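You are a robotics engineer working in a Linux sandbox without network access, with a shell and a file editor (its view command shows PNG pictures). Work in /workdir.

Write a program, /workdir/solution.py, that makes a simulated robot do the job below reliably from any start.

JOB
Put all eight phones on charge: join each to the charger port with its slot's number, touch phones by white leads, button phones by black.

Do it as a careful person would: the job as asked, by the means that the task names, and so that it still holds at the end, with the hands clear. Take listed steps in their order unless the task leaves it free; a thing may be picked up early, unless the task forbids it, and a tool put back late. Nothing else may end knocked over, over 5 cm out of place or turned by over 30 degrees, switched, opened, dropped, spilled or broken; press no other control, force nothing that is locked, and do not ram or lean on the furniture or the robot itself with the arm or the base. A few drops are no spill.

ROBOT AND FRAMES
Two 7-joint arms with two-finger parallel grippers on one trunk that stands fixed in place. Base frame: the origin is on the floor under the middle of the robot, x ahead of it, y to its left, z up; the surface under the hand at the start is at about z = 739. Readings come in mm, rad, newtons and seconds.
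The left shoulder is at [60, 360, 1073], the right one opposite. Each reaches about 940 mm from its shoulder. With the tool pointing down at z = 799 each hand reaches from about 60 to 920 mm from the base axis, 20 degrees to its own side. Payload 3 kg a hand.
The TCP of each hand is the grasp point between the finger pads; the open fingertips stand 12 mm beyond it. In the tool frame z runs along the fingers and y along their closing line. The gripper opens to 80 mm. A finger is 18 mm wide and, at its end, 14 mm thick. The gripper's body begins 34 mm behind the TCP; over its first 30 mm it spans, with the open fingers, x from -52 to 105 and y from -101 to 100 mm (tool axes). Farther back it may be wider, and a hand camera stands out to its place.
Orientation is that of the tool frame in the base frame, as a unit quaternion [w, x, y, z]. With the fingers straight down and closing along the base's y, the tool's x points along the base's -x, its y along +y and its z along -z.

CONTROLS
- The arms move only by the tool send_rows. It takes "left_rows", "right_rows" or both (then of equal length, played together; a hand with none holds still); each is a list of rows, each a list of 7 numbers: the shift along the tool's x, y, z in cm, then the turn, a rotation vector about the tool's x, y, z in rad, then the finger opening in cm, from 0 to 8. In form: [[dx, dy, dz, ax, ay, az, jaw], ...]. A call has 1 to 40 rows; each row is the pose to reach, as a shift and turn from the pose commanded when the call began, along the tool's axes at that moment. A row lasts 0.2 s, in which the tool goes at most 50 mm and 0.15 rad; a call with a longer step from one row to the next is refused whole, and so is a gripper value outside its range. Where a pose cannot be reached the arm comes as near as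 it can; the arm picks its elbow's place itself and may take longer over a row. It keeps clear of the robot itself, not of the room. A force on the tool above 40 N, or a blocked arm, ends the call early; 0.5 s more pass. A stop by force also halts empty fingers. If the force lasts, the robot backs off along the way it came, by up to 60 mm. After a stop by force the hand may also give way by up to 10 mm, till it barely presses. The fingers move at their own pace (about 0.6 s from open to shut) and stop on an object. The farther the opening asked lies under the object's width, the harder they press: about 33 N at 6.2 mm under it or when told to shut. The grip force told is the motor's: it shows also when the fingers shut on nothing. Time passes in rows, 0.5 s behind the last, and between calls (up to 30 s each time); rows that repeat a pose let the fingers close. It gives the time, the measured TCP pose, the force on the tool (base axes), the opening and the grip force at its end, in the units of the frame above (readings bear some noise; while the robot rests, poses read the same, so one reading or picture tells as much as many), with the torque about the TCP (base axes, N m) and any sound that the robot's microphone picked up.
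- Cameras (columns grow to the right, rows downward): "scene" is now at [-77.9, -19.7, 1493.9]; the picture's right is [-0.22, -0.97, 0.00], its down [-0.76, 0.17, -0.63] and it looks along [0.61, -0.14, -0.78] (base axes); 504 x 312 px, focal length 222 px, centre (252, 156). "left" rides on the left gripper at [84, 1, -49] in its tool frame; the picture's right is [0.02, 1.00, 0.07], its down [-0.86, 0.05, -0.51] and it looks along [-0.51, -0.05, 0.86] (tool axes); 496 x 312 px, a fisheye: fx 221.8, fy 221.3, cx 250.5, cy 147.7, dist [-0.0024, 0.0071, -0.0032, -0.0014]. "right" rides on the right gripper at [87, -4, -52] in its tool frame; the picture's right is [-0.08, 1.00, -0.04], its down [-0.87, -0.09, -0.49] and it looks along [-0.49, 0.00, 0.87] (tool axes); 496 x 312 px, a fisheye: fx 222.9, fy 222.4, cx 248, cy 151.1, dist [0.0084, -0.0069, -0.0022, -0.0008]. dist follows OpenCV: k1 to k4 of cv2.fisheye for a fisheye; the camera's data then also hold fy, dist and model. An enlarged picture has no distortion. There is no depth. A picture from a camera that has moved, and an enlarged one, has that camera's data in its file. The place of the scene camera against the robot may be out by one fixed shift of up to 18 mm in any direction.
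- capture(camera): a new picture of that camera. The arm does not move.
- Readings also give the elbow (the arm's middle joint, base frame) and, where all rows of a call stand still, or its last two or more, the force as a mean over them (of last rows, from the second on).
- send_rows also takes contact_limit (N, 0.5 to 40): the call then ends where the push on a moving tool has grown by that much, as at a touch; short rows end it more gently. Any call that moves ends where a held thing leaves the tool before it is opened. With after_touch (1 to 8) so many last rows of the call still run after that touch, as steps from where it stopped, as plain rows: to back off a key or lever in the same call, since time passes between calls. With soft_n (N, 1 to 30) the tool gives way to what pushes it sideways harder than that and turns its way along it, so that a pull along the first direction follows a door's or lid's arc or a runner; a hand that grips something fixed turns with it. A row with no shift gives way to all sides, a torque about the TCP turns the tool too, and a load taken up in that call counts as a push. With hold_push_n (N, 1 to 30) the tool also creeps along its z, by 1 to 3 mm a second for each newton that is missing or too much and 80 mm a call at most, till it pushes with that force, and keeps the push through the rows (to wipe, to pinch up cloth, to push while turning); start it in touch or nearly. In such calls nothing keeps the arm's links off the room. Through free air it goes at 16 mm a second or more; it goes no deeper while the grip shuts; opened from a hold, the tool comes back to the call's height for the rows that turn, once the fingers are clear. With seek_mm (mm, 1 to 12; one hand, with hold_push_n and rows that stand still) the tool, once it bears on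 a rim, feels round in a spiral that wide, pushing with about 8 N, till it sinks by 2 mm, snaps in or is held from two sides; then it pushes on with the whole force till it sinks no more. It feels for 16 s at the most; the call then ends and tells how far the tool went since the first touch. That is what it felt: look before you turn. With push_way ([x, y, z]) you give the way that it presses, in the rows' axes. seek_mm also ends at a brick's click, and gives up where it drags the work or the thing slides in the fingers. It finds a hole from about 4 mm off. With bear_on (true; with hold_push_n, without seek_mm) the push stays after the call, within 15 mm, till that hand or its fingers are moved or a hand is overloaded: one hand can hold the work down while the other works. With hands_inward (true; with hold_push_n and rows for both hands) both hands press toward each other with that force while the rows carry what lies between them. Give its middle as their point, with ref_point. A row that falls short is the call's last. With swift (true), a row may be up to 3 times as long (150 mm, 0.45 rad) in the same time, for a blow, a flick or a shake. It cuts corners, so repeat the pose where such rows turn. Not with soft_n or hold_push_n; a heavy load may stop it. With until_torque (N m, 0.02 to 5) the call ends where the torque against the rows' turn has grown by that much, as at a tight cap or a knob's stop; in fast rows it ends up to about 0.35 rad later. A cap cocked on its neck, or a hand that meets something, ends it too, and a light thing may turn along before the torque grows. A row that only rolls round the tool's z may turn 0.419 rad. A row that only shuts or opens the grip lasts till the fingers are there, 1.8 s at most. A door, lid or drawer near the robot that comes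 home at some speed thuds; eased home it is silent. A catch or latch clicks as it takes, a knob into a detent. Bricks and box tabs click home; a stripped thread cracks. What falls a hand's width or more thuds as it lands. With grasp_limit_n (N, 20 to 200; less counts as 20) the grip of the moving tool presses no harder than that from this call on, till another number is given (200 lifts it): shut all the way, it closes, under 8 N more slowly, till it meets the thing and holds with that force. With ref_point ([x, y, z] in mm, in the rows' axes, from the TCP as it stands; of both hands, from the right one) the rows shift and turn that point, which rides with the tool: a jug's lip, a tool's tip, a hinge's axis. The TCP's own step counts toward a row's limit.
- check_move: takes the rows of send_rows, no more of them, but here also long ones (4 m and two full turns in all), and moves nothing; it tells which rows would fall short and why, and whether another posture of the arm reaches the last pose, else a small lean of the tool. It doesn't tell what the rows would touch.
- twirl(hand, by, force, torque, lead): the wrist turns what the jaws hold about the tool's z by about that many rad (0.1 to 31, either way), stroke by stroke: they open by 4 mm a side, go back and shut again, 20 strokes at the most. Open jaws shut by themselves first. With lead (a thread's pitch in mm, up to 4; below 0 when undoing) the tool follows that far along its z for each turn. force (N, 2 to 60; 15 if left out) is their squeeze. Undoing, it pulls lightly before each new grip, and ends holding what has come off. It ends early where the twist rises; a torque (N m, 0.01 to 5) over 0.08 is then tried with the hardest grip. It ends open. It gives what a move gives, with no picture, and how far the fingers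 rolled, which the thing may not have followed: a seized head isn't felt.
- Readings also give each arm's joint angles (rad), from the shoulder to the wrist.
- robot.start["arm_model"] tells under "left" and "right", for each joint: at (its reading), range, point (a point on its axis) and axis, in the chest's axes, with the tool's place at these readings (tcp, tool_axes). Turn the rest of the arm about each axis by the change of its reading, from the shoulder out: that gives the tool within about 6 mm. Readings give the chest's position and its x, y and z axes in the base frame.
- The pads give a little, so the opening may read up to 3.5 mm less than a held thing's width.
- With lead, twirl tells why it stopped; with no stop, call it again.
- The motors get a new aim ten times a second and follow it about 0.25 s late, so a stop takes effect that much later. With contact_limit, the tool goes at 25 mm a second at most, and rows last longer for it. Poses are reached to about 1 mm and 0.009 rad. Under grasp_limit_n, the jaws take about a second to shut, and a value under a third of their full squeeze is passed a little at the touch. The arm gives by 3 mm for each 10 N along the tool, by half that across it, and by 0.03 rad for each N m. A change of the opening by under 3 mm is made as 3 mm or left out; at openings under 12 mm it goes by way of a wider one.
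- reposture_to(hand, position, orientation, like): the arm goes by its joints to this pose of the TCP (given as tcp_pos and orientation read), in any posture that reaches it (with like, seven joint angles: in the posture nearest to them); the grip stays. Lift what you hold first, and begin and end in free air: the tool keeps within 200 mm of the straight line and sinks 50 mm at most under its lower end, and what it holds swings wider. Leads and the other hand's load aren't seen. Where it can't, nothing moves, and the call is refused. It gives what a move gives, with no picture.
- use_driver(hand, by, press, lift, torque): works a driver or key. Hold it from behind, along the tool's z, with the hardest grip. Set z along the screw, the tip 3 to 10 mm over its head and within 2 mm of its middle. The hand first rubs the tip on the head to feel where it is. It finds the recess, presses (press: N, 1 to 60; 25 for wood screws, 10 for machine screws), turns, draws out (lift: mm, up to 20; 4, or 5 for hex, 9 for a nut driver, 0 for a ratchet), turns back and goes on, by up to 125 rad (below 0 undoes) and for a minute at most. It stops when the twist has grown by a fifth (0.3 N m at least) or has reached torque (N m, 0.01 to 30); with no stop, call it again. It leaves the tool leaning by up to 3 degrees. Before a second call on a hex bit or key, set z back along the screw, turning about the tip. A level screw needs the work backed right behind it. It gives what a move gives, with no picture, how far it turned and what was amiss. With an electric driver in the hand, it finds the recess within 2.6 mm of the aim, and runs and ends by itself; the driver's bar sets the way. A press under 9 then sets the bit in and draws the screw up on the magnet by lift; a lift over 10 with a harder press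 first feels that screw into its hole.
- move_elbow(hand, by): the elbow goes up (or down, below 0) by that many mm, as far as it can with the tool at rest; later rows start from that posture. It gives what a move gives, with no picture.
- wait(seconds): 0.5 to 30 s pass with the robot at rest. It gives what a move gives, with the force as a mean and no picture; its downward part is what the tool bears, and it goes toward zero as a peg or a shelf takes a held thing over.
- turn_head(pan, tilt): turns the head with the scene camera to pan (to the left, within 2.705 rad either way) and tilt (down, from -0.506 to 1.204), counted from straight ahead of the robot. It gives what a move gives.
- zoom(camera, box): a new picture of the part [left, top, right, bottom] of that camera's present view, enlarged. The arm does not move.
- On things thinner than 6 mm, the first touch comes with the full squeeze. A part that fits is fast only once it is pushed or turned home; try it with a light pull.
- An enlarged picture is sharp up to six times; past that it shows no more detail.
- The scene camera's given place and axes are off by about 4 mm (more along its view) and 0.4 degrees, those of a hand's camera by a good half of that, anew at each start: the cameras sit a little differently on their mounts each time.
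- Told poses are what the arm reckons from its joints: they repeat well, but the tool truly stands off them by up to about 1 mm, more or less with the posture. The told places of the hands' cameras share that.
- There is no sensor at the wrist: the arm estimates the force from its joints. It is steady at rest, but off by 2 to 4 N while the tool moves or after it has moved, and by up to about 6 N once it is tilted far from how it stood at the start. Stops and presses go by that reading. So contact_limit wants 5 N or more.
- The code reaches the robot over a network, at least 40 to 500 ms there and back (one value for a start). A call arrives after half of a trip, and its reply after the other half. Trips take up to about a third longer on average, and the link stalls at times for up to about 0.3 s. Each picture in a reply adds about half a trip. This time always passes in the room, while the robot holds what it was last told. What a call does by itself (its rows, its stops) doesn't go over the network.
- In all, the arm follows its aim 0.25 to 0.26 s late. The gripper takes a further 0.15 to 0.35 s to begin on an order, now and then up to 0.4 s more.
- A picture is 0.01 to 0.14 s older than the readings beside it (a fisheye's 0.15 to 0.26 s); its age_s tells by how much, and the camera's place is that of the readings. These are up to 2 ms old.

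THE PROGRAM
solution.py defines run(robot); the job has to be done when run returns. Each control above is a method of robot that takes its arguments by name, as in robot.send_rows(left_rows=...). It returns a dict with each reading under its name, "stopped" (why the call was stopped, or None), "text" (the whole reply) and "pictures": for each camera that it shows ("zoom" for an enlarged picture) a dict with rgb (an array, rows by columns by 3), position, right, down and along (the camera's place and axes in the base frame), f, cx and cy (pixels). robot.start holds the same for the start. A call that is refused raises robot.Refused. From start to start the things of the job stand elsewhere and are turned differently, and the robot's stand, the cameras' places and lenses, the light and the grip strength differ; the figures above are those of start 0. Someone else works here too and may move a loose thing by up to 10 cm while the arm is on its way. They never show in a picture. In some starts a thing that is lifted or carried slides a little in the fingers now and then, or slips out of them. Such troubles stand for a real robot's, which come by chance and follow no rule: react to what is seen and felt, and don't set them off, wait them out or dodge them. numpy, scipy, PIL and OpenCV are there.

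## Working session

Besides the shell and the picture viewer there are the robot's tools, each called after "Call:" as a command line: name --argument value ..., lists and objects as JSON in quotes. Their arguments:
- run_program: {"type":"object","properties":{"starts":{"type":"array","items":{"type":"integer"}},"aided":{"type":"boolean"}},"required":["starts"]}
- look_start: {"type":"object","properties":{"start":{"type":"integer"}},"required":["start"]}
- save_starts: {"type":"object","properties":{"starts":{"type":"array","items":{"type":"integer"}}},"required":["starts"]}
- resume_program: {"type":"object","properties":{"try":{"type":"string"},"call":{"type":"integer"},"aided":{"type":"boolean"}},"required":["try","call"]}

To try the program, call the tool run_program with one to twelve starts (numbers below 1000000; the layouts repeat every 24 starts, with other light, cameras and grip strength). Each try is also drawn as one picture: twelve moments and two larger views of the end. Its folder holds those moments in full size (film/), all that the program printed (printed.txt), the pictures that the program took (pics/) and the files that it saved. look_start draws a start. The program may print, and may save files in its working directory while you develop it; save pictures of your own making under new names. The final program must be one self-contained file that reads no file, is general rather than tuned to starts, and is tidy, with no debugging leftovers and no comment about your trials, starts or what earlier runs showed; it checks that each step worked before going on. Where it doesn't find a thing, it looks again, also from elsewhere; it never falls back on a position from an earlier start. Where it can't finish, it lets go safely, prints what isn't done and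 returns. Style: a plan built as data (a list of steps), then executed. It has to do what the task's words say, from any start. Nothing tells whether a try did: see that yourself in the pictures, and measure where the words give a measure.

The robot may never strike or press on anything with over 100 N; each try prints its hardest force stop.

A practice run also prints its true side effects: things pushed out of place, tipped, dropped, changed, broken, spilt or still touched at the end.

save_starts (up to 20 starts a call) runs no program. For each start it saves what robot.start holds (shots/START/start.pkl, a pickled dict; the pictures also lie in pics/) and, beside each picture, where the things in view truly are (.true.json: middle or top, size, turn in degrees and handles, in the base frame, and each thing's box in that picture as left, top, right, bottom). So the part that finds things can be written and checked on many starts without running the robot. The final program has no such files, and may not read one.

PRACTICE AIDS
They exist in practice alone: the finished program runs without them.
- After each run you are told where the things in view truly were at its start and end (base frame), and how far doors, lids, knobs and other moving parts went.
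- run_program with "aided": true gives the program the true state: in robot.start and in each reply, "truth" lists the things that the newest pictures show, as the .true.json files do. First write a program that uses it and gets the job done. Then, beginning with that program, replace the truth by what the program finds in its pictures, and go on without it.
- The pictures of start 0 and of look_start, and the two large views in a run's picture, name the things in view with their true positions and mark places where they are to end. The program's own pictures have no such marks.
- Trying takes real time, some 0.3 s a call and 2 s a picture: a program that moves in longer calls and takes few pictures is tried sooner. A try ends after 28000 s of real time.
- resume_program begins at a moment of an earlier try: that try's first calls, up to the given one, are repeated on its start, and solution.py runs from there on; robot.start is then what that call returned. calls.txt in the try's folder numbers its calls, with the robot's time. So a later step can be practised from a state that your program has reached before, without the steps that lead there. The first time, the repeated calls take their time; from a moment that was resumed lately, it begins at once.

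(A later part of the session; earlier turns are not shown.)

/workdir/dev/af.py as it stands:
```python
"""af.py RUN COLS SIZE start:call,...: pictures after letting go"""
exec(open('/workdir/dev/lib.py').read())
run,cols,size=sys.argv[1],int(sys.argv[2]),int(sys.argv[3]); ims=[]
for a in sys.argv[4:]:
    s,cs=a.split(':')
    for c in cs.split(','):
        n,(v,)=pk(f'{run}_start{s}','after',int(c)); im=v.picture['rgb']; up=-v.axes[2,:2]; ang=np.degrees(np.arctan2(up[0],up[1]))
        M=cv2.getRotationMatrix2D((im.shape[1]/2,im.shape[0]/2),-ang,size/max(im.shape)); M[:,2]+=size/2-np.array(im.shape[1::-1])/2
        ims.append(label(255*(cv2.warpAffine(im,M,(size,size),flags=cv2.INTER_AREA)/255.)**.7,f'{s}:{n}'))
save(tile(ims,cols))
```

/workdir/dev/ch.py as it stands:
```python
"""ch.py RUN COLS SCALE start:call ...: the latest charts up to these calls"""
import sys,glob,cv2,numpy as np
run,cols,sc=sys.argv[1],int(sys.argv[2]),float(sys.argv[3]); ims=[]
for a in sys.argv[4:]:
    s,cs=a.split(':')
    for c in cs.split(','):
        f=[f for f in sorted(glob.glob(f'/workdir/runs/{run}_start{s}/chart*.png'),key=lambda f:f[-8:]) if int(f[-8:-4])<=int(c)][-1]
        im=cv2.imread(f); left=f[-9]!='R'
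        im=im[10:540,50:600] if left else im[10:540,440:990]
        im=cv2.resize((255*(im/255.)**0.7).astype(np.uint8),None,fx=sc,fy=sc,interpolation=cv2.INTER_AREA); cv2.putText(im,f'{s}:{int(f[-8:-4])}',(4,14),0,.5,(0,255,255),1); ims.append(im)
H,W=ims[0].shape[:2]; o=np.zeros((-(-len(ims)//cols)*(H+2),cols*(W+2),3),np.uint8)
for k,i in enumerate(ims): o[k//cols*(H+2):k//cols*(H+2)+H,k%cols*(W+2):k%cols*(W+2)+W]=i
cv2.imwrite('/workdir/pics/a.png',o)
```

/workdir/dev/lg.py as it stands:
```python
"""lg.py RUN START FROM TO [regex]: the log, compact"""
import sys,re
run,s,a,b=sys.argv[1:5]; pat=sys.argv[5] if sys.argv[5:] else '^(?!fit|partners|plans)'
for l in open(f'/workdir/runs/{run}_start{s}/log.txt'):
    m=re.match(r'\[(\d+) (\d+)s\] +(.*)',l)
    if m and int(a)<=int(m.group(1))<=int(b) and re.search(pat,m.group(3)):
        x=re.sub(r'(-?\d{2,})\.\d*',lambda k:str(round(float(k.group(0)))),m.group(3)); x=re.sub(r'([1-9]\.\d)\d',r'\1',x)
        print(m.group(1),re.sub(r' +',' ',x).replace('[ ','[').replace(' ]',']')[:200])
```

View /workdir/pics/a.png

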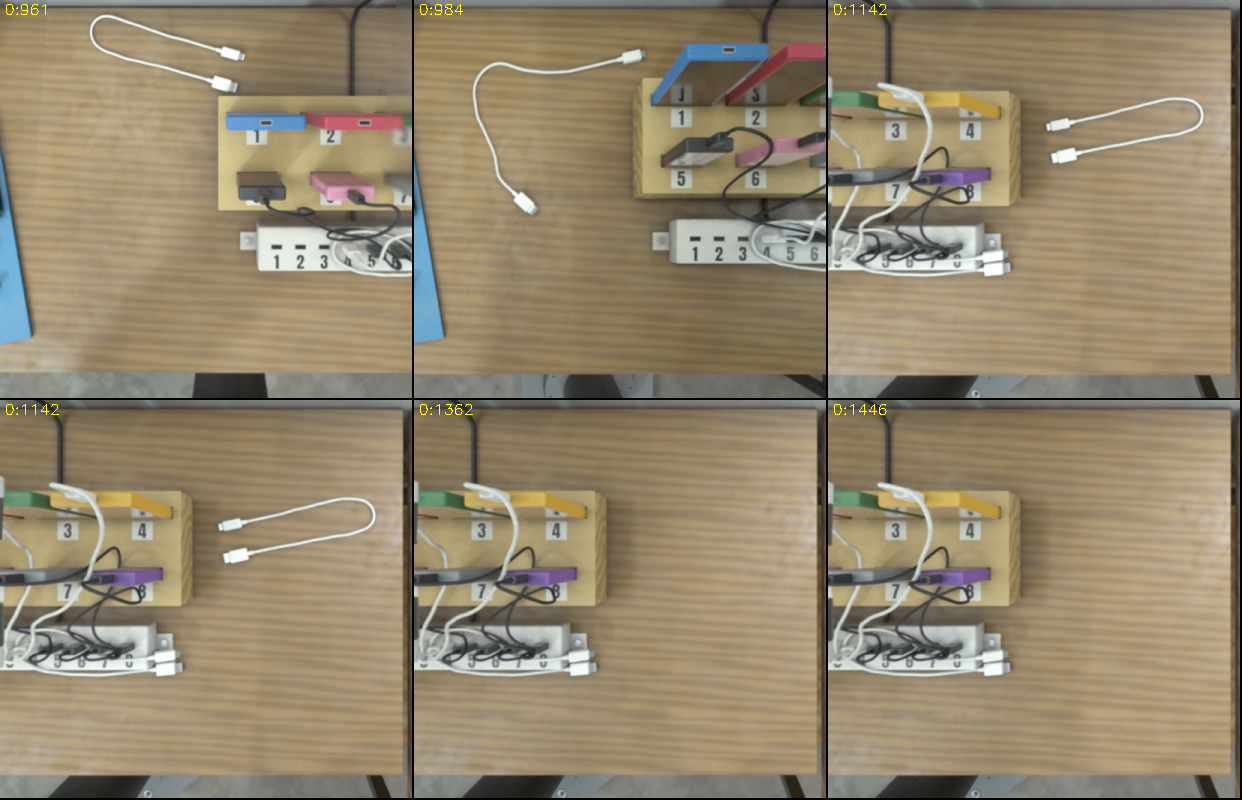

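```bash
cd /workdir && python dev/lg.py 023 0 340 810 'STEP|plugs|reach|closed r.*None|closed l.*None|SETB' | head -50;  python dev/ch.py 023 3 0.75 0:385,430,600,645,800
```

```text
361 STEP connect 6
372 plugs []
386 plugs [(16, -50, -214, 116, 2, 0.97), (16, -133, -159, 102, -29, 0.97), (9.5, -14, -197, 114, -3, 0.97), (9.5, -93, -149, 103, 8, 0.97)]
389 reach right black 16 [-46 -224 5.1] 116 hold 11 0 0 to [-85 199 12]
399 closed right None 15 33 [-1.3 -0.16 0.]
431 plugs [(16, -80, 214, 67, 6, 0.97), (9.5, -42, -80, -39, 25, 0.78)]
434 reach left black 16 [-80 216 4.8] 67 hold -2.0 0 -0.10 to [-98 245 452]
515 plugs [(9.5, -70, 136, 120, -16, 0.96)]
519 reach left black 9.5 [-71 138 4.3] 120 hold -2.0 0 -0.10 to [-98 199 247]
577 STEP connect 5
587 plugs []
599 plugs [(16, -133, -158, 102, -29, 0.97), (9.5, -93, -149, 103, 8, 0.97)]
605 reach left black 16 [-131 -169 7.0] 102 hold 11 0 0 to [-85 199 12]
612 closed left None 15 33 [1.7 0.5 0.3]
642 plugs [(16, -78, 218, 60, 4, 0.98), (9.5, -58, -70, -55, -49, 0.93)]
645 reach left black 16 [-77 220 5.0] 60 hold -2.0 0 -0.10 to [-98 245 452]
729 plugs [(9.5, -76, 173, 113, 14, 0.98)]
732 reach left black 9.5 [-76 175 4.2] 113 hold -2.0 0 -0.10 to [-98 229 247]
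790 STEP connect 4
801 plugs [(16, 41, 244, -87, 40, 0.96), (12, 245, 153, -106, -8, 0.98), (12, 83, 247, -86, -2, 0.96)]
803 reach left white 16 [41 242 5.4] -87 hold -2.5 3.1 0 to [-94 241 456]
```

View /workdir/pics/a.png

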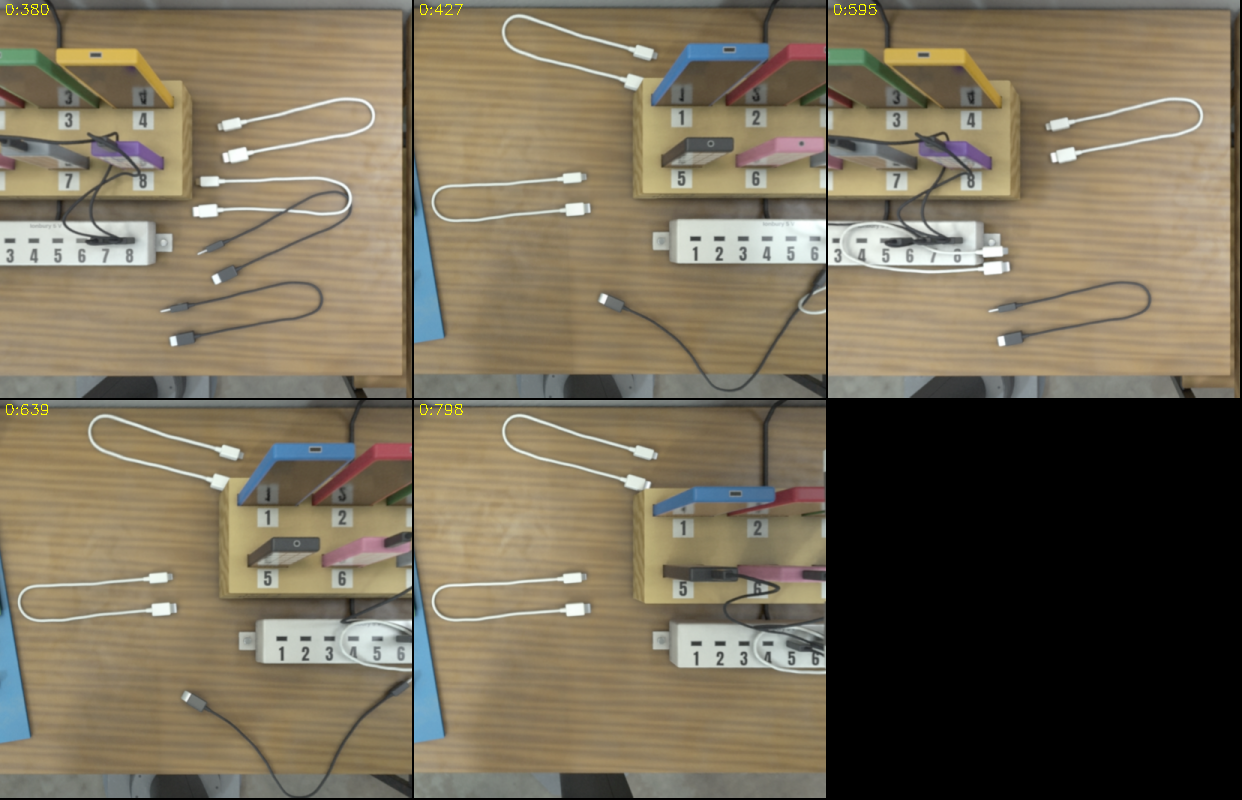

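```bash
cd /workdir && python dev/lg.py 023 2 39 300 'STEP|plugs|reach|closed|SETB|SHORT|CANNOT|PUT|offered|free end|SEAT' | cut -c1-170| head -40; echo; python dev/lg.py 023 2 1230 1380 '^(?!fit|partners|plans|identify|no route|setback|mouth|from)' | cut -c1-150 | head -60
```

```text
39 STEP connect 8
53 plugs [(16, -139, 201, -93, 26, 0.98), (16, -56, 194, -85, -7, 0.97), (9.5, -98, 200, -94, -2, 0.97), (9.5, -14, 199, -83, 90, 0.96)]
60 SHORT clock: 91
62 SHORT clock: 92
64 SHORT clock: 93
66 SHORT clock: 94
69 CANNOT left hand would fall short: row 1 (row 1: the arm would meet the robot's body; short by 56 mm and 0.0 rad; another posture of the arm reaches the last pose)
72 CANNOT left hand would fall short: row 1 (row 1: the arm would meet the robot's body; short by 56 mm and 0.0 rad; another posture of the arm reaches the last pose)
75 CANNOT left hand would fall short: row 1 (row 1: the arm would meet the robot's body; short by 56 mm and 0.0 rad; another posture of the arm reaches the last pose)
79 CANNOT left hand would fall short: row 1 (row 1: the arm would meet the robot's body; short by 53 mm and 0.0 rad; another posture of the arm reaches the last pose)
81 SHORT clock: 118
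83 SHORT clock: 119
85 SHORT clock: 120
87 SHORT clock: 121
106 SHORT clock: 166
109 SHORT clock: 174
111 SHORT clock: 175
113 SHORT clock: 176
116 SHORT clock: 186
118 SHORT clock: 188
120 SHORT clock: 188
122 SHORT clock: 189
126 SHORT clock: 199
129 SHORT clock: 203
131 SHORT clock: 204
133 SHORT clock: 205
135 SHORT clock: 206
137 SHORT clock: 207
139 SHORT clock: 208
141 SHORT clock: 208
144 SHORT clock: 212
146 SHORT clock: 213
148 SHORT clock: 214
150 SHORT clock: 215
155 SHORT clock: 226
157 SHORT clock: 227
159 SHORT clock: 228
161 SHORT clock: 229
163 SHORT clock: 233
165 SHORT clock: 234

1233 plugs [(16, 137, 245, -106, -22, 0.94), (12, -89, 226, 131, -29, 0.97), (12, 174, 229, -114, 2, 0.94)]
1233 free end [-89 226 7.7] 131 off [1.3 -79 7.7]
1233 front 12 [-89 226 7.7] 131 [(31, 79), (29, 34), (33, 54), (33, 9), (37, 42)]
1238 reach right white 12 [-81 218 7.7] 131 hold 11 3.1 0 to [-87 294 12]
1238 move_lead right white 12
1243 lies white 12 0.97 is 12 0.43 0.61 [-90 227 1.7] [132 -1.9 -11]
1246 touch 1.3 [0.05 0.4 -1.2]
1248 closed right None 12 27 [-0.92 0.71 0.]
1269 plugs [(16, 137, 244, -108, -22, 0.94), (12, -89, 293, 117, 12, 0.98), (12, 174, 229, -114, 2, 0.94)]
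1269 free end [-89 293 3.4] 117 off [-1.8 -1.0 3.4]
1269 front 12 [-89 293 3.4] 117 [(0, 57), (0, 77), (0, 95), (0, 50), (0, 94)]
1271 REFUSED reposture_to it found no way there; nothing moved
1271 edge_over 29 [63 29] [1.9 -1.2 -1.3 0.04 1.9 -0.57 -1.2]
1273 REFUSED reposture_to it found no way there; nothing moved
1273 edge_over -29 [-29 -28] [-1.7 0.6 2.5 0.04 2.5 -0.46 -1.6]
1275 REFUSED reposture_to it found no way there; nothing moved
1275 edge_over -29 [-29 -28] [-1.6 0.18 2.4 0.01 2.2 -0.07 -1.4]
1278 REFUSED reposture_to it found no way there; nothing moved
1278 edge_over -26 [68 -26] [1.3 -1.4 -0.56 0.04 2.5 -0.49 -1.5]
1280 REFUSED reposture_to it found no way there; nothing moved
1280 edge_over -30 [-30 -29] [-1.7 0.38 2.5 0.03 2.4 -0.26 -1.5]
1283 REFUSED reposture_to it found no way there; nothing moved
1283 edge_over 21 [109 22] [-0.25 1.1 0.53 0.04 0.74 -1.0 -0.31]
1286 REFUSED reposture_to it found no way there; nothing moved
1286 edge_over 28 [62 28] [-0.15 -0.49 0.24 0.04 0.35 -0.45 -0.19]
1288 REFUSED reposture_to it found no way there; nothing moved
1288 edge_over 27 [27 28] [-0.37 0.48 0.52 0.07 0.56 -0.44 -0.35]
1290 REFUSED reposture_to it found no way there; nothing moved
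1290 edge_over 27 [27 29] [-0.41 1.2 0.68 0.09 0.88 -1.1 -0.42]
1292 REFUSED reposture_to it found no way there; nothing moved
1292 edge_over 27 [27 29] [-0.37 0.49 0.52 0.07 0.57 -0.45 -0.35]
1295 REFUSED reposture_to it found no way there; nothing moved
1295 edge_over 37 [52 37] [-0.02 -0.23 0.06 0.01 0.11 -0.22 -0.04]
1299 REFUSED reposture_to it found no way there; nothing moved
1299 edge_over 27 [119 32] [-0.09 0.84 0.23 0.03 0.41 -0.78 -0.14]
1302 reach left white 12 [-89 295 3.4] 117 hold -1.2 0 0.25 to [-54 41 262]
1307 lies white 12 0.98 is 12 0.48 0.52 [-88 293 0.] [118 15 21]
1310 touch 0.78 [-1.8 2.2 -1.3]
1312 closed left 12 12 27 [-1.3 -0.45 1.5]
1314 REFUSED reposture_to it found no way there; nothing moved
1320 offered [-120 -20 230] 12 [1.6 0.16 -1.0 2.3 1.1 1.3 -1.2]
1325 closed right 12 12 27 [-3.1 -4.6 0.]
1341 watch 1.4 [170 64 292] [-1. 0.83 1.3 2.2 -0.93 0.2 -1.2]
1349 probe (0, 0) 1.7 [0.38 1.5 7.6] [-0.51 0.02 -1.7]
1350 push 2.4 [-0.24 1.4 9.7] 12
1351 push 2.8 [-0.45 1.3 14] 12
1352 push 2.8 [-1.0 1.7 18] 12
1353 rock [0. 1. 0.] 3.8 [1.4 1.5 20]
1354 rock [-0. -1. -0.] 4.0 [-0.51 -0.04 19]
1355 rock [1. 0. 0.] 4.0 [-1.5 0.88 19]
1356 rock [-1. -0. -0.] 4.0 [-1.6 0.39 16]
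1357 rock [0. 0. 0.] 4.1 [-1.5 -1.5 18]
1358 push 4.2 [-2.4 -1.0 24] 12
1361 no snap, sunk 3.7
1361 PRESS HOME 3.7
1365 push -9.2 [-0.16 -1.3 0.7] 5.6
1366 push -8.8 [-0.34 -1.1 5.9] 5.6
1367 push -8.7 [-0.82 -1.0 10] 5.6
1368 push -8.4 [-1.3 -0.95 15] 5.6
1369 push -5.9 [-1.7 -1.2 13] 5.6
```

```bash
cd /workdir && python dev/lg.py 023 2 39 400 'STEP|plugs|reach l|reach r|closed|SETB|PUT|offered|free end|SEAT' | cut -c1-150| head -30; echo; python dev/lg.py 023 2 1369 1380 '^(?!fit|partners|plans|identify|no route|setback|mouth|from)' | cut -c1-150 | head; grep -h calibrated runs/023_start*/log.txt | sed 's/.*\] \[/[/' | awk 'NR%2==0' | tr '\n' ' '; ls -d runs/023*; grep -m2 -A3 SHORT runs/023_start2/log.txt | cut -c1-250; python dev/af.py 023 3 400 2:1373 7:570 6:780
```

```text
39 STEP connect 8
53 plugs [(16, -139, 201, -93, 26, 0.98), (16, -56, 194, -85, -7, 0.97), (9.5, -98, 200, -94, -2, 0.97), (9.5, -14, 199, -83, 90, 0.96)]
244 reach left black 16 [-140 201 6.3] -93 hold -0.25 0 0.45 to [-71 68 474]
254 closed left 16 15 27 [0.56 -0.37 0.6]
255 SETBACK the hands can't meet
255 PUT DOWN left 15 [-85 190 0.]
259 STEP connect 8
272 plugs [(16, -138, 194, -82, 24, 0.98), (16, -56, 193, -85, -10, 0.97), (9.5, -97, 200, -88, -2, 0.97), (9.5, -14, 198, -83, -90, 0.96)]
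276 reach left black 16 [-138 192 6.1] -82 hold -2.0 0 -0.10 to [-74 92 452]
286 closed left 16 15 27 [-1.0 -0.89 -1.8]
287 SETBACK the hand was stopped with the lead
287 PUT DOWN left 15 [-85 190 0.]
293 STEP connect 8
306 plugs [(16, -136, 192, -82, 24, 0.98), (16, -56, 193, -85, -10, 0.97), (9.5, -97, 200, -88, -2, 0.97), (9.5, -14, 198, -83, -3, 0.96)]
310 reach left black 16 [-136 190 6.3] -82 hold -2.0 0 -0.10 to [-74 92 452]
320 closed left 16 15 27 [-2.0 -0.66 1.4]
336 offered [-120 20 435] 15 [0.85 -0.59 -0.28 2.6 1.4 1.0 -1.0]
342 closed right 16 15 27 [-1.9 -2.9 -1.2]
378 SEATED 16 (0, 0) 9.0 9.3 [0.11 -0.19 -9.0]

1369 push -5.9 [-1.7 -1.2 13] 5.6
1374 STEP connect 3
1375 HEARD reposture_to thud
[ 457.06 -216.92  739.55] -0.11 [480.83 -52.92 737.41] 0.03 [531.74 -69.75 739.56] 0.10 [ 496.28 -128.15  734.09] -0.12 [ 551.49 -183.48  735.67] -0.07 [462.07   4.08 743.37] 0.12 [ 531.41 -160.46  748.93] -0.07 [ 426.74 -154.12  740.19] -0.10 [469.68 -76.39 748.82] -0.04 [ 444.23 -111.44  734.01] -0.10 [463.24 -41.44 745.05] 0.01 [481.81 -78.56 744.57] 0.09 runs/023_start0
runs/023_start10
runs/023_start11
runs/023_start12
runs/023_start13
runs/023_start2
runs/023_start4
runs/023_start5
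runs/023_start6
runs/023_start7
runs/023_start8
runs/023_start9
[60 91s] SHORT clock: 91.2
left_tcp_pos: [302.5, 186.7, 864.7]
left_orientation: [-0.026, -0.65, 0.759, 0.03]
left_contact_force: [-1.6, -0.3, -0.3]
--
[62 92s] SHORT clock: 92.1
left_tcp_pos: [302.4, 187.8, 863.5]
left_orientation: [-0.026, -0.653, 0.756, 0.03]
left_contact_force: [-1.2, 0.4, -0.3]
```

View /workdir/pics/a.png

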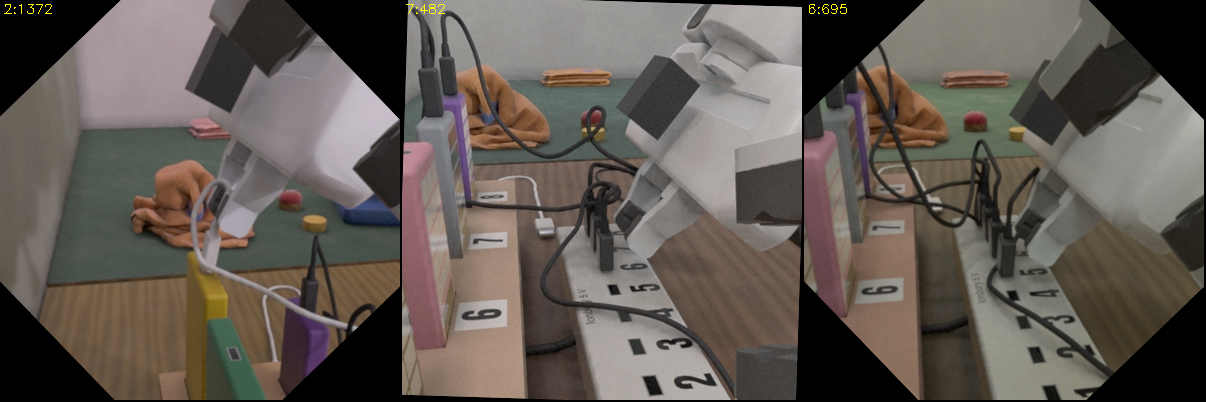

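```bash
cd /workdir && python dev/lg.py 023 6 715 800 '^(?!partners|plans|identify|no route|setback|from|front)' | cut -c1-120 | head -50; python dev/lg.py 023 7 520 585 '^(?!partners|plans|identify|no route|setback|from|front)' | cut -c1-120 | head -42; cat dev/sv.py; python dev/sv.py 023 6 240 35 6:752,758,773 7:543,547,562
```

```text
715 reach left black 9.5 [-71 173 4.9] 118 hold -2.0 0 -0.10 to [-98 114 247]
720 fit 718 16 0.31 [-1.3 1.0 -0.24] [-77 17 7.7]
720 fit 718 16 0.31 [0.75 3. -0.19] [-0.2 -0.92 5.1]
720 fit 718 9.5 0.42 [0.48 -1.2 4.7] [-1.9 17 7.7]
720 fit 718 9.5 0.47 [-0.6 -0.22 0.9] [0.27 4.4 1.7]
720 lies black 9.5 0.96 is 9.5 0.31 0.47 [-71 170 6.6] [122 23 -14]
723 touch 0.74 [-1.9 -0.08 0.5]
725 closed left 9.5 12 42 [-2.0 1.7 1.3]
733 offered [-120 41 230] 8.4 [-1.3 -0.39 1.8 2.3 1.3 1.6 -1.4]
739 closed right 9.5 8.7 43 [-1.6 -0.27 -2.9]
754 watch 1.4 [118 312 260] [-0.28 0.11 0.4 2.1 0.56 0.96 -2.0]
756 mouth [0.32 0.34 0.77] 0.72
756 mouth [0.97 0.1 -0.54] 0.65
756 fit 755 9.5 0.35 [-4.4 -1.1 -6.1] [-0. 4.2 3.]
759 mouth [0.32 0.52 0.88] 0.70
759 mouth [1.0 0.06 -0.48] 0.62
759 fit 758 9.5 0.28 [0.52 0.06 0.47] [-0. 3.2 0.28]
762 probe (0, 0) 2.6 [-0.27 -0.81 4.6] [-0.23 0.45 -2.6]
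763 push 2.6 [-0.95 -1.1 9.5] 8.7
764 push 2.6 [-1.4 -1.5 14] 8.7
765 push 2.8 [-2.8 -3.0 20] 8.7
766 rock [0. 1. 0.] 3.5 [-4.6 -3.2 17]
767 rock [-0. -1. -0.] 8.1 [-2.0 -1.6 7.1]
768 push 8.1 [-4.4 -3.4 14] 9.0
769 push 8.1 [-5.2 -3.9 18] 9.0
770 push 8.2 [-6.3 -4.7 24] 9.0
773 fit 772 9.5 0.26 [-0.97 1.7 0.32] [-0. -2.3 0.28]
773 no snap, sunk 8.1
773 PRESS HOME 8.1
777 push -9.6 [-2.3 -0.7 -2.5] 8.7
778 push -7.4 [-1.1 0.05 -1.1] 8.7
779 push -4.6 [-1.5 0.53 0.5] 8.7
780 push -2.2 [-0.52 0.48 -0.6] 8.7
781 push 0.23 [0.46 -1.2 -0.3] 8.7
782 push 2.2 [0.85 -1.1 0.1] 8.7
783 push 4.3 [-0.45 -1.1 2.6] 8.7
784 push 4.2 [-0.64 -1.4 6.7] 8.7
785 push 4.4 [-1.4 -2.1 11] 8.7
786 push 4.5 [-1.4 -2.2 15] 8.7
787 push 4.6 [-0.56 -0.83 20] 8.7
792 SETBACK the plug does not go in
792 STEP connect 5
794 HEARD reposture_to pop
524 closed right 9.5 8.8 31 [-0.91 -2.9 -2.9]
538 watch 1.4 [120 232 261] [-0.34 0.26 0.71 2.0 0.41 0.91 -1.7]
540 mouth [0.4 -0.2 0.92] 0.62
540 mouth [-0.22 0.11 -0.16] 0.59
540 fit 539 9.5 0.38 [-0.77 0.14 -2.7] [0. 7.3 0.7]
543 mouth [0.41 -0.2 0.83] 0.50
543 mouth [-0.37 0.16 -0.22] 0.50
543 fit 542 9.5 0.36 [1.2 -0.24 1.2] [-0. 3.5 -0.09]
546 probe (0, 0) 4.7 [-0.1 0.99 2.] [0.34 -0.27 -4.7]
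547 push 7.3 [-0.35 0.47 2.] 8.8
548 push 10 [-1.3 1.8 0.8] 8.8
549 push 12 [-1.1 0.99 2.] 8.8
550 push 15 [0.29 2.0 1.2] 8.8
551 push 15 [-0.63 1.2 6.1] 8.8
552 push 15 [-1.7 0.82 14] 8.8
553 push 15 [-2.6 0.53 19] 8.8
554 rock [0. 1. 0.] 15 [-4.1 1.7 20]
555 rock [-0. -1. -0.] 15 [-1.6 0.63 19]
556 rock [1. 0. 0.] 15 [-4.1 2.2 17]
557 rock [-1. -0. -0.] 15 [-2.7 -2.8 17]
558 rock [0. 0. 0.] 15 [-3.7 0.22 16]
559 push 15 [-5.1 -0.63 24] 8.8
562 fit 561 9.5 0.34 [-1.7 -0.56 4.7] [0. -7.4 -0.05]
562 no snap, sunk 13
562 PRESS HOME 13
566 push -2.3 [-0.63 1.2 5.] 5.8
567 push -2.0 [-1.3 1.2 9.4] 5.8
568 push -1.9 [-1.7 1.5 15] 5.8
569 push -1.8 [-1.6 1.4 22] 5.8
570 push -1.9 [-1.6 0.94 27] 5.8
571 push 12 [-1.2 -0.02 0.6] 5.8
572 push 14 [-0.82 0.12 2.2] 5.8
573 push 16 [0.21 0.93 1.4] 5.8
574 push 19 [-0.08 0.8 2.1] 5.8
575 push 22 [-0.61 1.0 0.3] 5.8
576 push 23 [-1.0 1.4 5.3] 5.8
581 SETBACK the plug does not go in
581 STEP connect 6
"""sv.py RUN COLS SIZE R start:call,...: sight pictures upright, with overlays"""
exec(open('/workdir/dev/lib.py').read())
def up(v,im,sc,pt,r,size):
    u=-v.axes[2,:2]; ang=np.degrees(np.arctan2(u[0],u[1])); c=(v.pixels(pt)+.5)*sc-.5
    M=cv2.getRotationMatrix2D(tuple(c),-ang,size/(2*r*v.scale(pt)*sc)); M[:,2]+=size/2-c
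    return 255*(cv2.warpAffine(im,M,(size,size),flags=cv2.INTER_LINEAR).clip(0,255)/255.)**.75
run,cols,size,r=sys.argv[1],int(sys.argv[2]),int(sys.argv[3]),float(sys.argv[4]); ims=[]; mode=sys.argv.pop() if ':' not in sys.argv[-1] else ''
for a in sys.argv[5:]:
    s,cs=a.split(':')
    for c in cs.split(','):
        n,d=pk(f'{run}_start{s}','fit',int(c)); *views,w,found,pose,lim=d; k=KINDS[w]
        if mode=='refit': found=fit_plug(views,k,pose,lim,views[1:])[0]
        for v in views:
            mid=found[0]+0*found[1][:,0]; sc=max(1,size/(2*r*v.scale(mid)))
            im=cv2.resize(v.picture['rgb'],None,fx=sc,fy=sc,interpolation=cv2.INTER_CUBIC) if mode=='raw' else plug_over(v,k,found,sc,v is views[0])
            ims.append(label(up(v,im,sc,mid,r,size),f'{s}:{n}'))
save(tile(ims,cols))
```

View /workdir/pics/a.png

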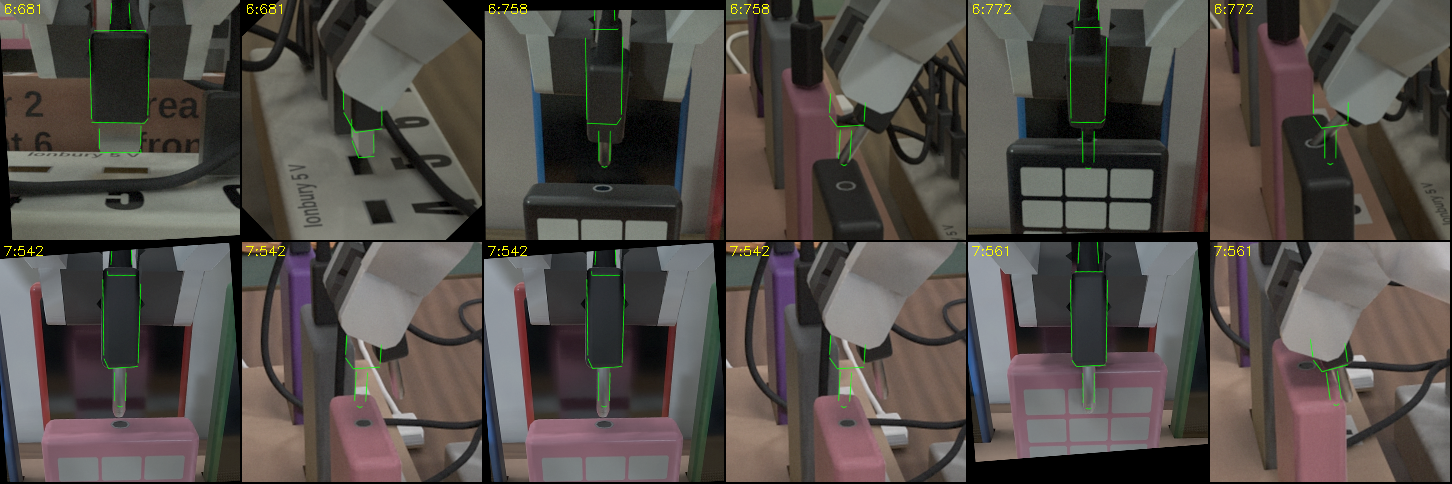

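```bash
cd /workdir && python dev/af.py 023 4 340 10:192 6:1595 9:207 5:221 && cp pics/a.png pics/b.png && python dev/sv.py 023 4 340 60 10:192 6:1595 raw && python - <<'E'
import cv2,numpy as np
a,b=cv2.imread('/workdir/pics/a.png'),cv2.imread('/workdir/pics/b.png'); w=min(a.shape[1],b.shape[1])
cv2.imwrite('/workdir/pics/a.png',np.vstack([b[:,:w],a[:,:w]]))
E
python dev/lg.py 023 6 1300 1700 'plugs|reach l|reach r|closed|SETB|PUT|offered|free end|SEAT|probe|ROLL|STOP|HEARD|no snap' | cut -c1-130| head -50
```

```text
1326 plugs [(16, -74, 153, 68, 0, 0.98)]
1329 reach left white 16 [-73 155 3.] 68 hold -2.0 0 -0.10 to [-98 116 453]
1339 closed left 16 15 42 [-2.1 1.2 0.]
1349 offered [-120 41 435] 15 [-0.18 -0.35 0.62 2.3 1.3 1.6 -1.0]
1355 closed right 16 15 42 [-1.5 -2.1 -0.7]
1388 probe (0, 0) 0.26 [-1.2 3.9 9.7] [-1.4 2. -0.26]
1392 no snap, sunk -1.1
1401 probe (0, 0) 0.24 [2.6 -0.09 12] [0.8 -0.7 -0.24]
1405 no snap, sunk -0.56
1414 probe (1.3, 0) 0.78 [-1.4 -2.7 11] [2.1 -0.54 -0.78]
1418 no snap, sunk 0.62
1427 probe (-1.3, 0) 0.37 [-2.7 0.78 10] [-3.1 1.0 -0.37]
1431 no snap, sunk 0.02
1440 probe (0, 1.2) 0.59 [3.3 2.5 9.1] [0.87 1.5 -0.59]
1444 no snap, sunk -0.05
1453 probe (0, -1.2) -0.07 [0.27 5.3 8.9] [-0.84 0.93 0.07]
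1457 no snap, sunk -0.91
1466 probe (2.6, 0) 0.90 [0.42 -0.48 8.1] [3.0 -0.64 -0.9]
1471 no snap, sunk 3.0
1480 probe (-2.6, 0) 1.7 [-0.57 -3.1 5.8] [-2.7 -0.76 -1.7]
1492 no snap, sunk -0.89
1494 SETBACK the plug does not go in
1494 PUT DOWN right 15 [-85 190 0.]
1520 plugs [(16, -108, 171, 112, 1, 0.9), (12, -37, 49, 17, -2, 0.92)]
1522 reach left white 16 [-109 173 3.1] 112 hold -2.0 0 -0.10 to [-98 116 453]
1532 closed left 16 17 42 [-2.4 0.6 1.6]
1532 ROLLED 36
1541 offered [-120 41 435] 17 [-0.44 -0.76 0.88 2.2 1.1 1.5 -0.74]
1547 closed right 16 15 42 [1.7 -4.6 -2.3]
1580 probe (0, 0) 2.5 [0.12 -0.5 7.2] [0.41 -0.35 -2.5]
1586 SEATED 16 (0, 0) 8.9 22 [0.45 -0.48 -8.9]
1595 STOPPED reposture_to stopped (right hand): the force on the tool passed its limit at 52 N (the readings are from after the st
1595 SETBACK the right arm met something on its way
1596 HEARD reposture_to pop
1604 plugs []
1610 plugs []
1623 plugs [(16, 235, -230, 92, 12, 0.94), (12, 277, -228, 88, -51, 0.94)]
1628 closed right 16 2.7 11 [1.0 -0.96 -0.7]
1630 SETBACK the fingers do not hold what they should
1641 plugs [(16, -9, 162, 172, -24, 0.82), (12, -66, 130, 127, 27, 0.93)]
1641 free end [-66 130 3.2] 127 off [24 -235 3.2]
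1644 reach left white 12 [-67 132 3.2] 127 hold -2.0 0 -0.10 to [-98 116 248]
1654 closed left 12 13 41 [-1.9 -0.29 0.8]
1654 ROLLED -24
1662 offered [-120 41 230] 13 [0.1 0.41 0.43 2.1 0.99 1.6 -1.5]
1668 closed right 12 12 42 [-2.3 -1.2 -2.2]
1691 probe (0, 0) 1.0 [-1.8 -1.2 5.3] [0.41 0.2 -1.0]
1693 SEATED 12 (0, 0) 4.7 9.9 [-0.09 0.08 -4.7]
```

View /workdir/pics/a.png

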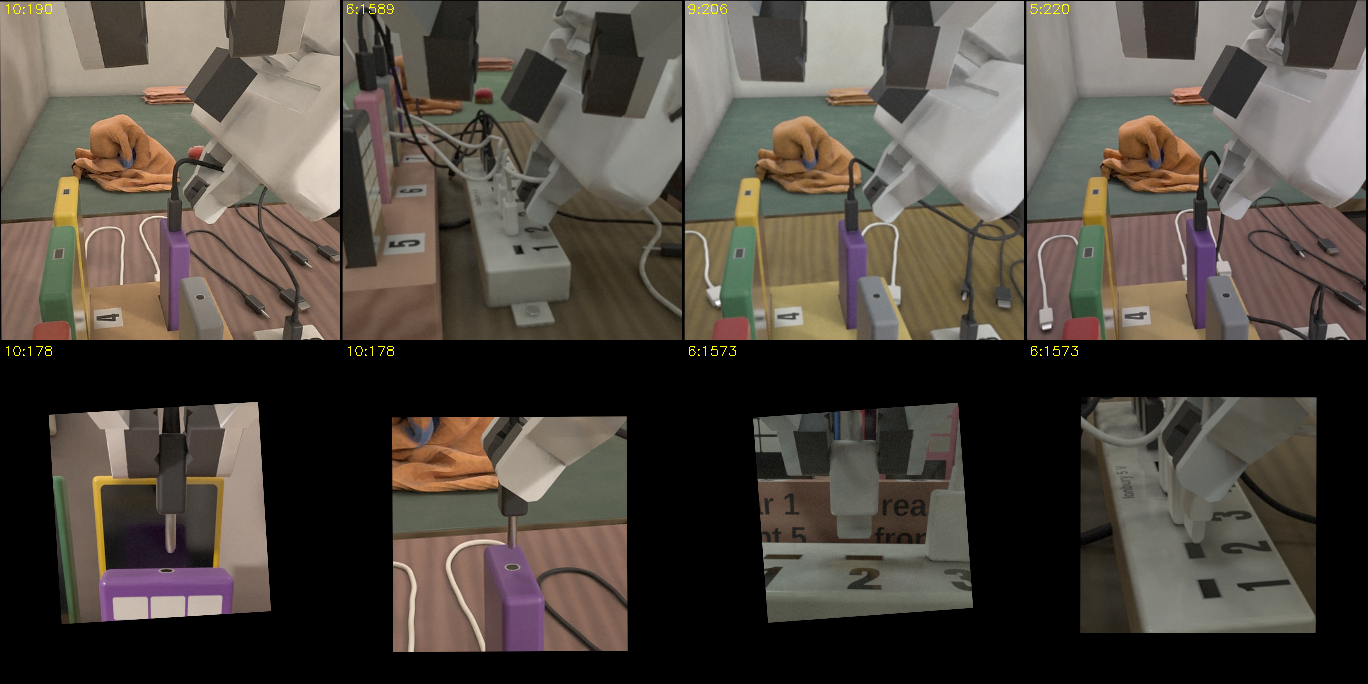

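```bash
cd /workdir && python dev/sv.py 023 6 240 35 6:1378,1383,1392,1407,1471,1492; python dev/lg.py 023 6 1370 1410 'fit|mouth' | head -20;  python dev/lg.py 023 4 690 712 '^(?!fit|partners|plans|identify|no route|setback|mouth)' | cut -c1-150; python dev/lg.py 023 5 940 952 '^(?!fit|partners|plans|identify|no route|setback|mouth)' | cut -c1-150; python dev/lg.py 023 10 1140 1200 'plugs|reach|STOP|closed|touch|SETB' | cut -c1-150;python dev/lg.py 023 10 1394 1515 'plugs|reach|STOP|closed|touch' | cut -c1-150
```

```text
1378 mouth [0.17 0.65 0.51] 0.51
1378 mouth [0.88 0.12 -0.56] 0.57
1378 fit 1377 16 0.36 [-0.83 0.74 1.7] [0. -0.1 -0.16]
1382 mouth [0.26 0.52 0.78] 0.54
1382 mouth [0.9 0.14 -0.6] 0.48
1382 fit 1381 16 0.40 [0.28 -0.26 -0.13] [0. -1.3 -0.28]
1392 fit 1391 16 0.38 [0.05 0.21 -0.09] [-0. 1.7 0.77]
1395 mouth [-0.21 0.4 -0.7] 0.21
1395 mouth [0.95 0.1 -0.53] 0.30
1395 fit 1394 16 0.37 [0.22 -0.25 -0.05] [-0. 0.37 -0.52]
1405 fit 1404 16 0.35 [-0.4 0.06 0.14] [-0. -0.37 -0.05]
1408 mouth [0.37 -0.49 1.0] 0.22
1408 mouth [1.0 0.04 -0.46] 0.34
1408 fit 1407 16 0.39 [0.24 -0. -0.24] [0. -0.51 0.07]
692 plugs [(9.5, -79, 148, 84, -20, 0.96)]
692 free end [-79 148 7.8] 84 off [11 -127 7.8]
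692 front 9.5 [-79 148 7.8] 84 [(1, 18), (0, 16), (2, 13), (2, 13), (2, 9)]
695 reach left black 9.5 [-79 150 7.8] 84 hold -2.0 0 -0.10 to [-99 192 246]
700 lies black 9.5 0.96 is 9.5 0.28 0.45 [-80 148 7.5] [86 -0.96 162]
703 touch 2.0 [0.6 0.04 1.7]
705 STOPPED send_rows stopped in row 1 (left hand): the force on the tool passed its limit at 40 N (the readings are from after the stop); the command
705 closed left 9.5 12 32 [1.6 0.01 0.4]
947 plugs [(16, 216, 123, -110, -21, 0.93), (12, 254, 107, -111, -5, 0.97)]
947 far end [-90 335 0.]
947 front 16 [216 123 5.4] -110 [(0, -11), (0, -29), (0, -22), (0, -24), (0, -30)]
950 reach left white 16 [249 255 5.4] -102 hold 136 -1.0 -0.45 to [88 399 15]
950 move_lead left white 16
951 STOPPED send_rows stopped in row 5 (left hand): the arm was blocked (forearm on something outside); the commanded pose is now the measured one
951 touch 53 [1.1 0.62 -0.8]
951 SETBACK the fingers met something above the bench
1150 plugs [(16, 231, 104, -115, -15, 0.96), (12, 266, 84, -118, 0, 0.96)]
1150 SETBACK no hand has room to take the lead
1156 plugs []
1165 plugs [(16, 62, -237, 91, -2, 0.97), (12, 82, -245, 88, -5, 0.97)]
1167 reach right white 16 [59 -340 6.] 84 hold 104 3.1 0 to [-85 150 12]
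1170 touch 3.4 [2.5 0.04 0.6]
1172 closed right None 1.9 42 [3.0 1.0 0.2]
1180 STOPPED reposture_to stopped (right hand): the held thing left the tool; the commanded pose is now the measured one
1180 SETBACK the hand was stopped with the lead
1193 plugs [(16, -94, -6, 126, -12, 0.88), (12, -48, 17, 74, -1, 0.97)]
1196 reach left white 16 [-74 -70 6.3] 69 hold 72 2.6 -0.25 to [-84 271 14]
1199 touch 0.44 [-0.02 -0.9 1.1]
1404 plugs [(16, 230, 105, -120, 12, 0.97), (12, 266, 84, -116, 49, 0.96)]
1407 reach left white 16 [261 258 6.9] -108 hold 160 -1.0 -0.45 to [88 399 15]
1408 STOPPED send_rows stopped in row 5 (left hand): the arm was blocked; the commanded pose is now the measured one
1408 touch 51 [-1.0 -0.77 -0.1]
1419 plugs []
1426 plugs []
1436 plugs [(16, 231, 105, -117, 13, 0.95), (12, 267, 84, -117, 23, 0.97)]
1440 reach left white 16 [261 258 3.8] -107 hold 160 -1.0 -0.45 to [88 399 15]
1442 STOPPED send_rows stopped in row 2 (left hand): the arm was blocked (forearm on something outside); the commanded pose is now the measured one
1442 touch 23 [-0.01 -0.3 1.4]
1453 plugs []
1460 plugs []
1470 plugs [(16, 230, 104, -118, -38, 0.96), (12, 266, 83, -120, 4, 0.97)]
1473 reach left white 16 [260 258 4.9] -108 hold 160 -1.0 -0.45 to [88 399 15]
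1476 touch 0.27 [0.99 -0.53 2.]
1478 closed left None 0.00 30 [0.7 -0.02 1.9]
1489 plugs []
1496 plugs []
1506 plugs [(16, 218, 108, -110, 4, 0.96), (12, 266, 83, -117, 23, 0.97)]
1510 reach left white 16 [245 240 4.7] -111 hold 136 -1.0 -0.25 to [89 370 14]
1513 touch 10 [-0.8 -0.18 0.5]
```

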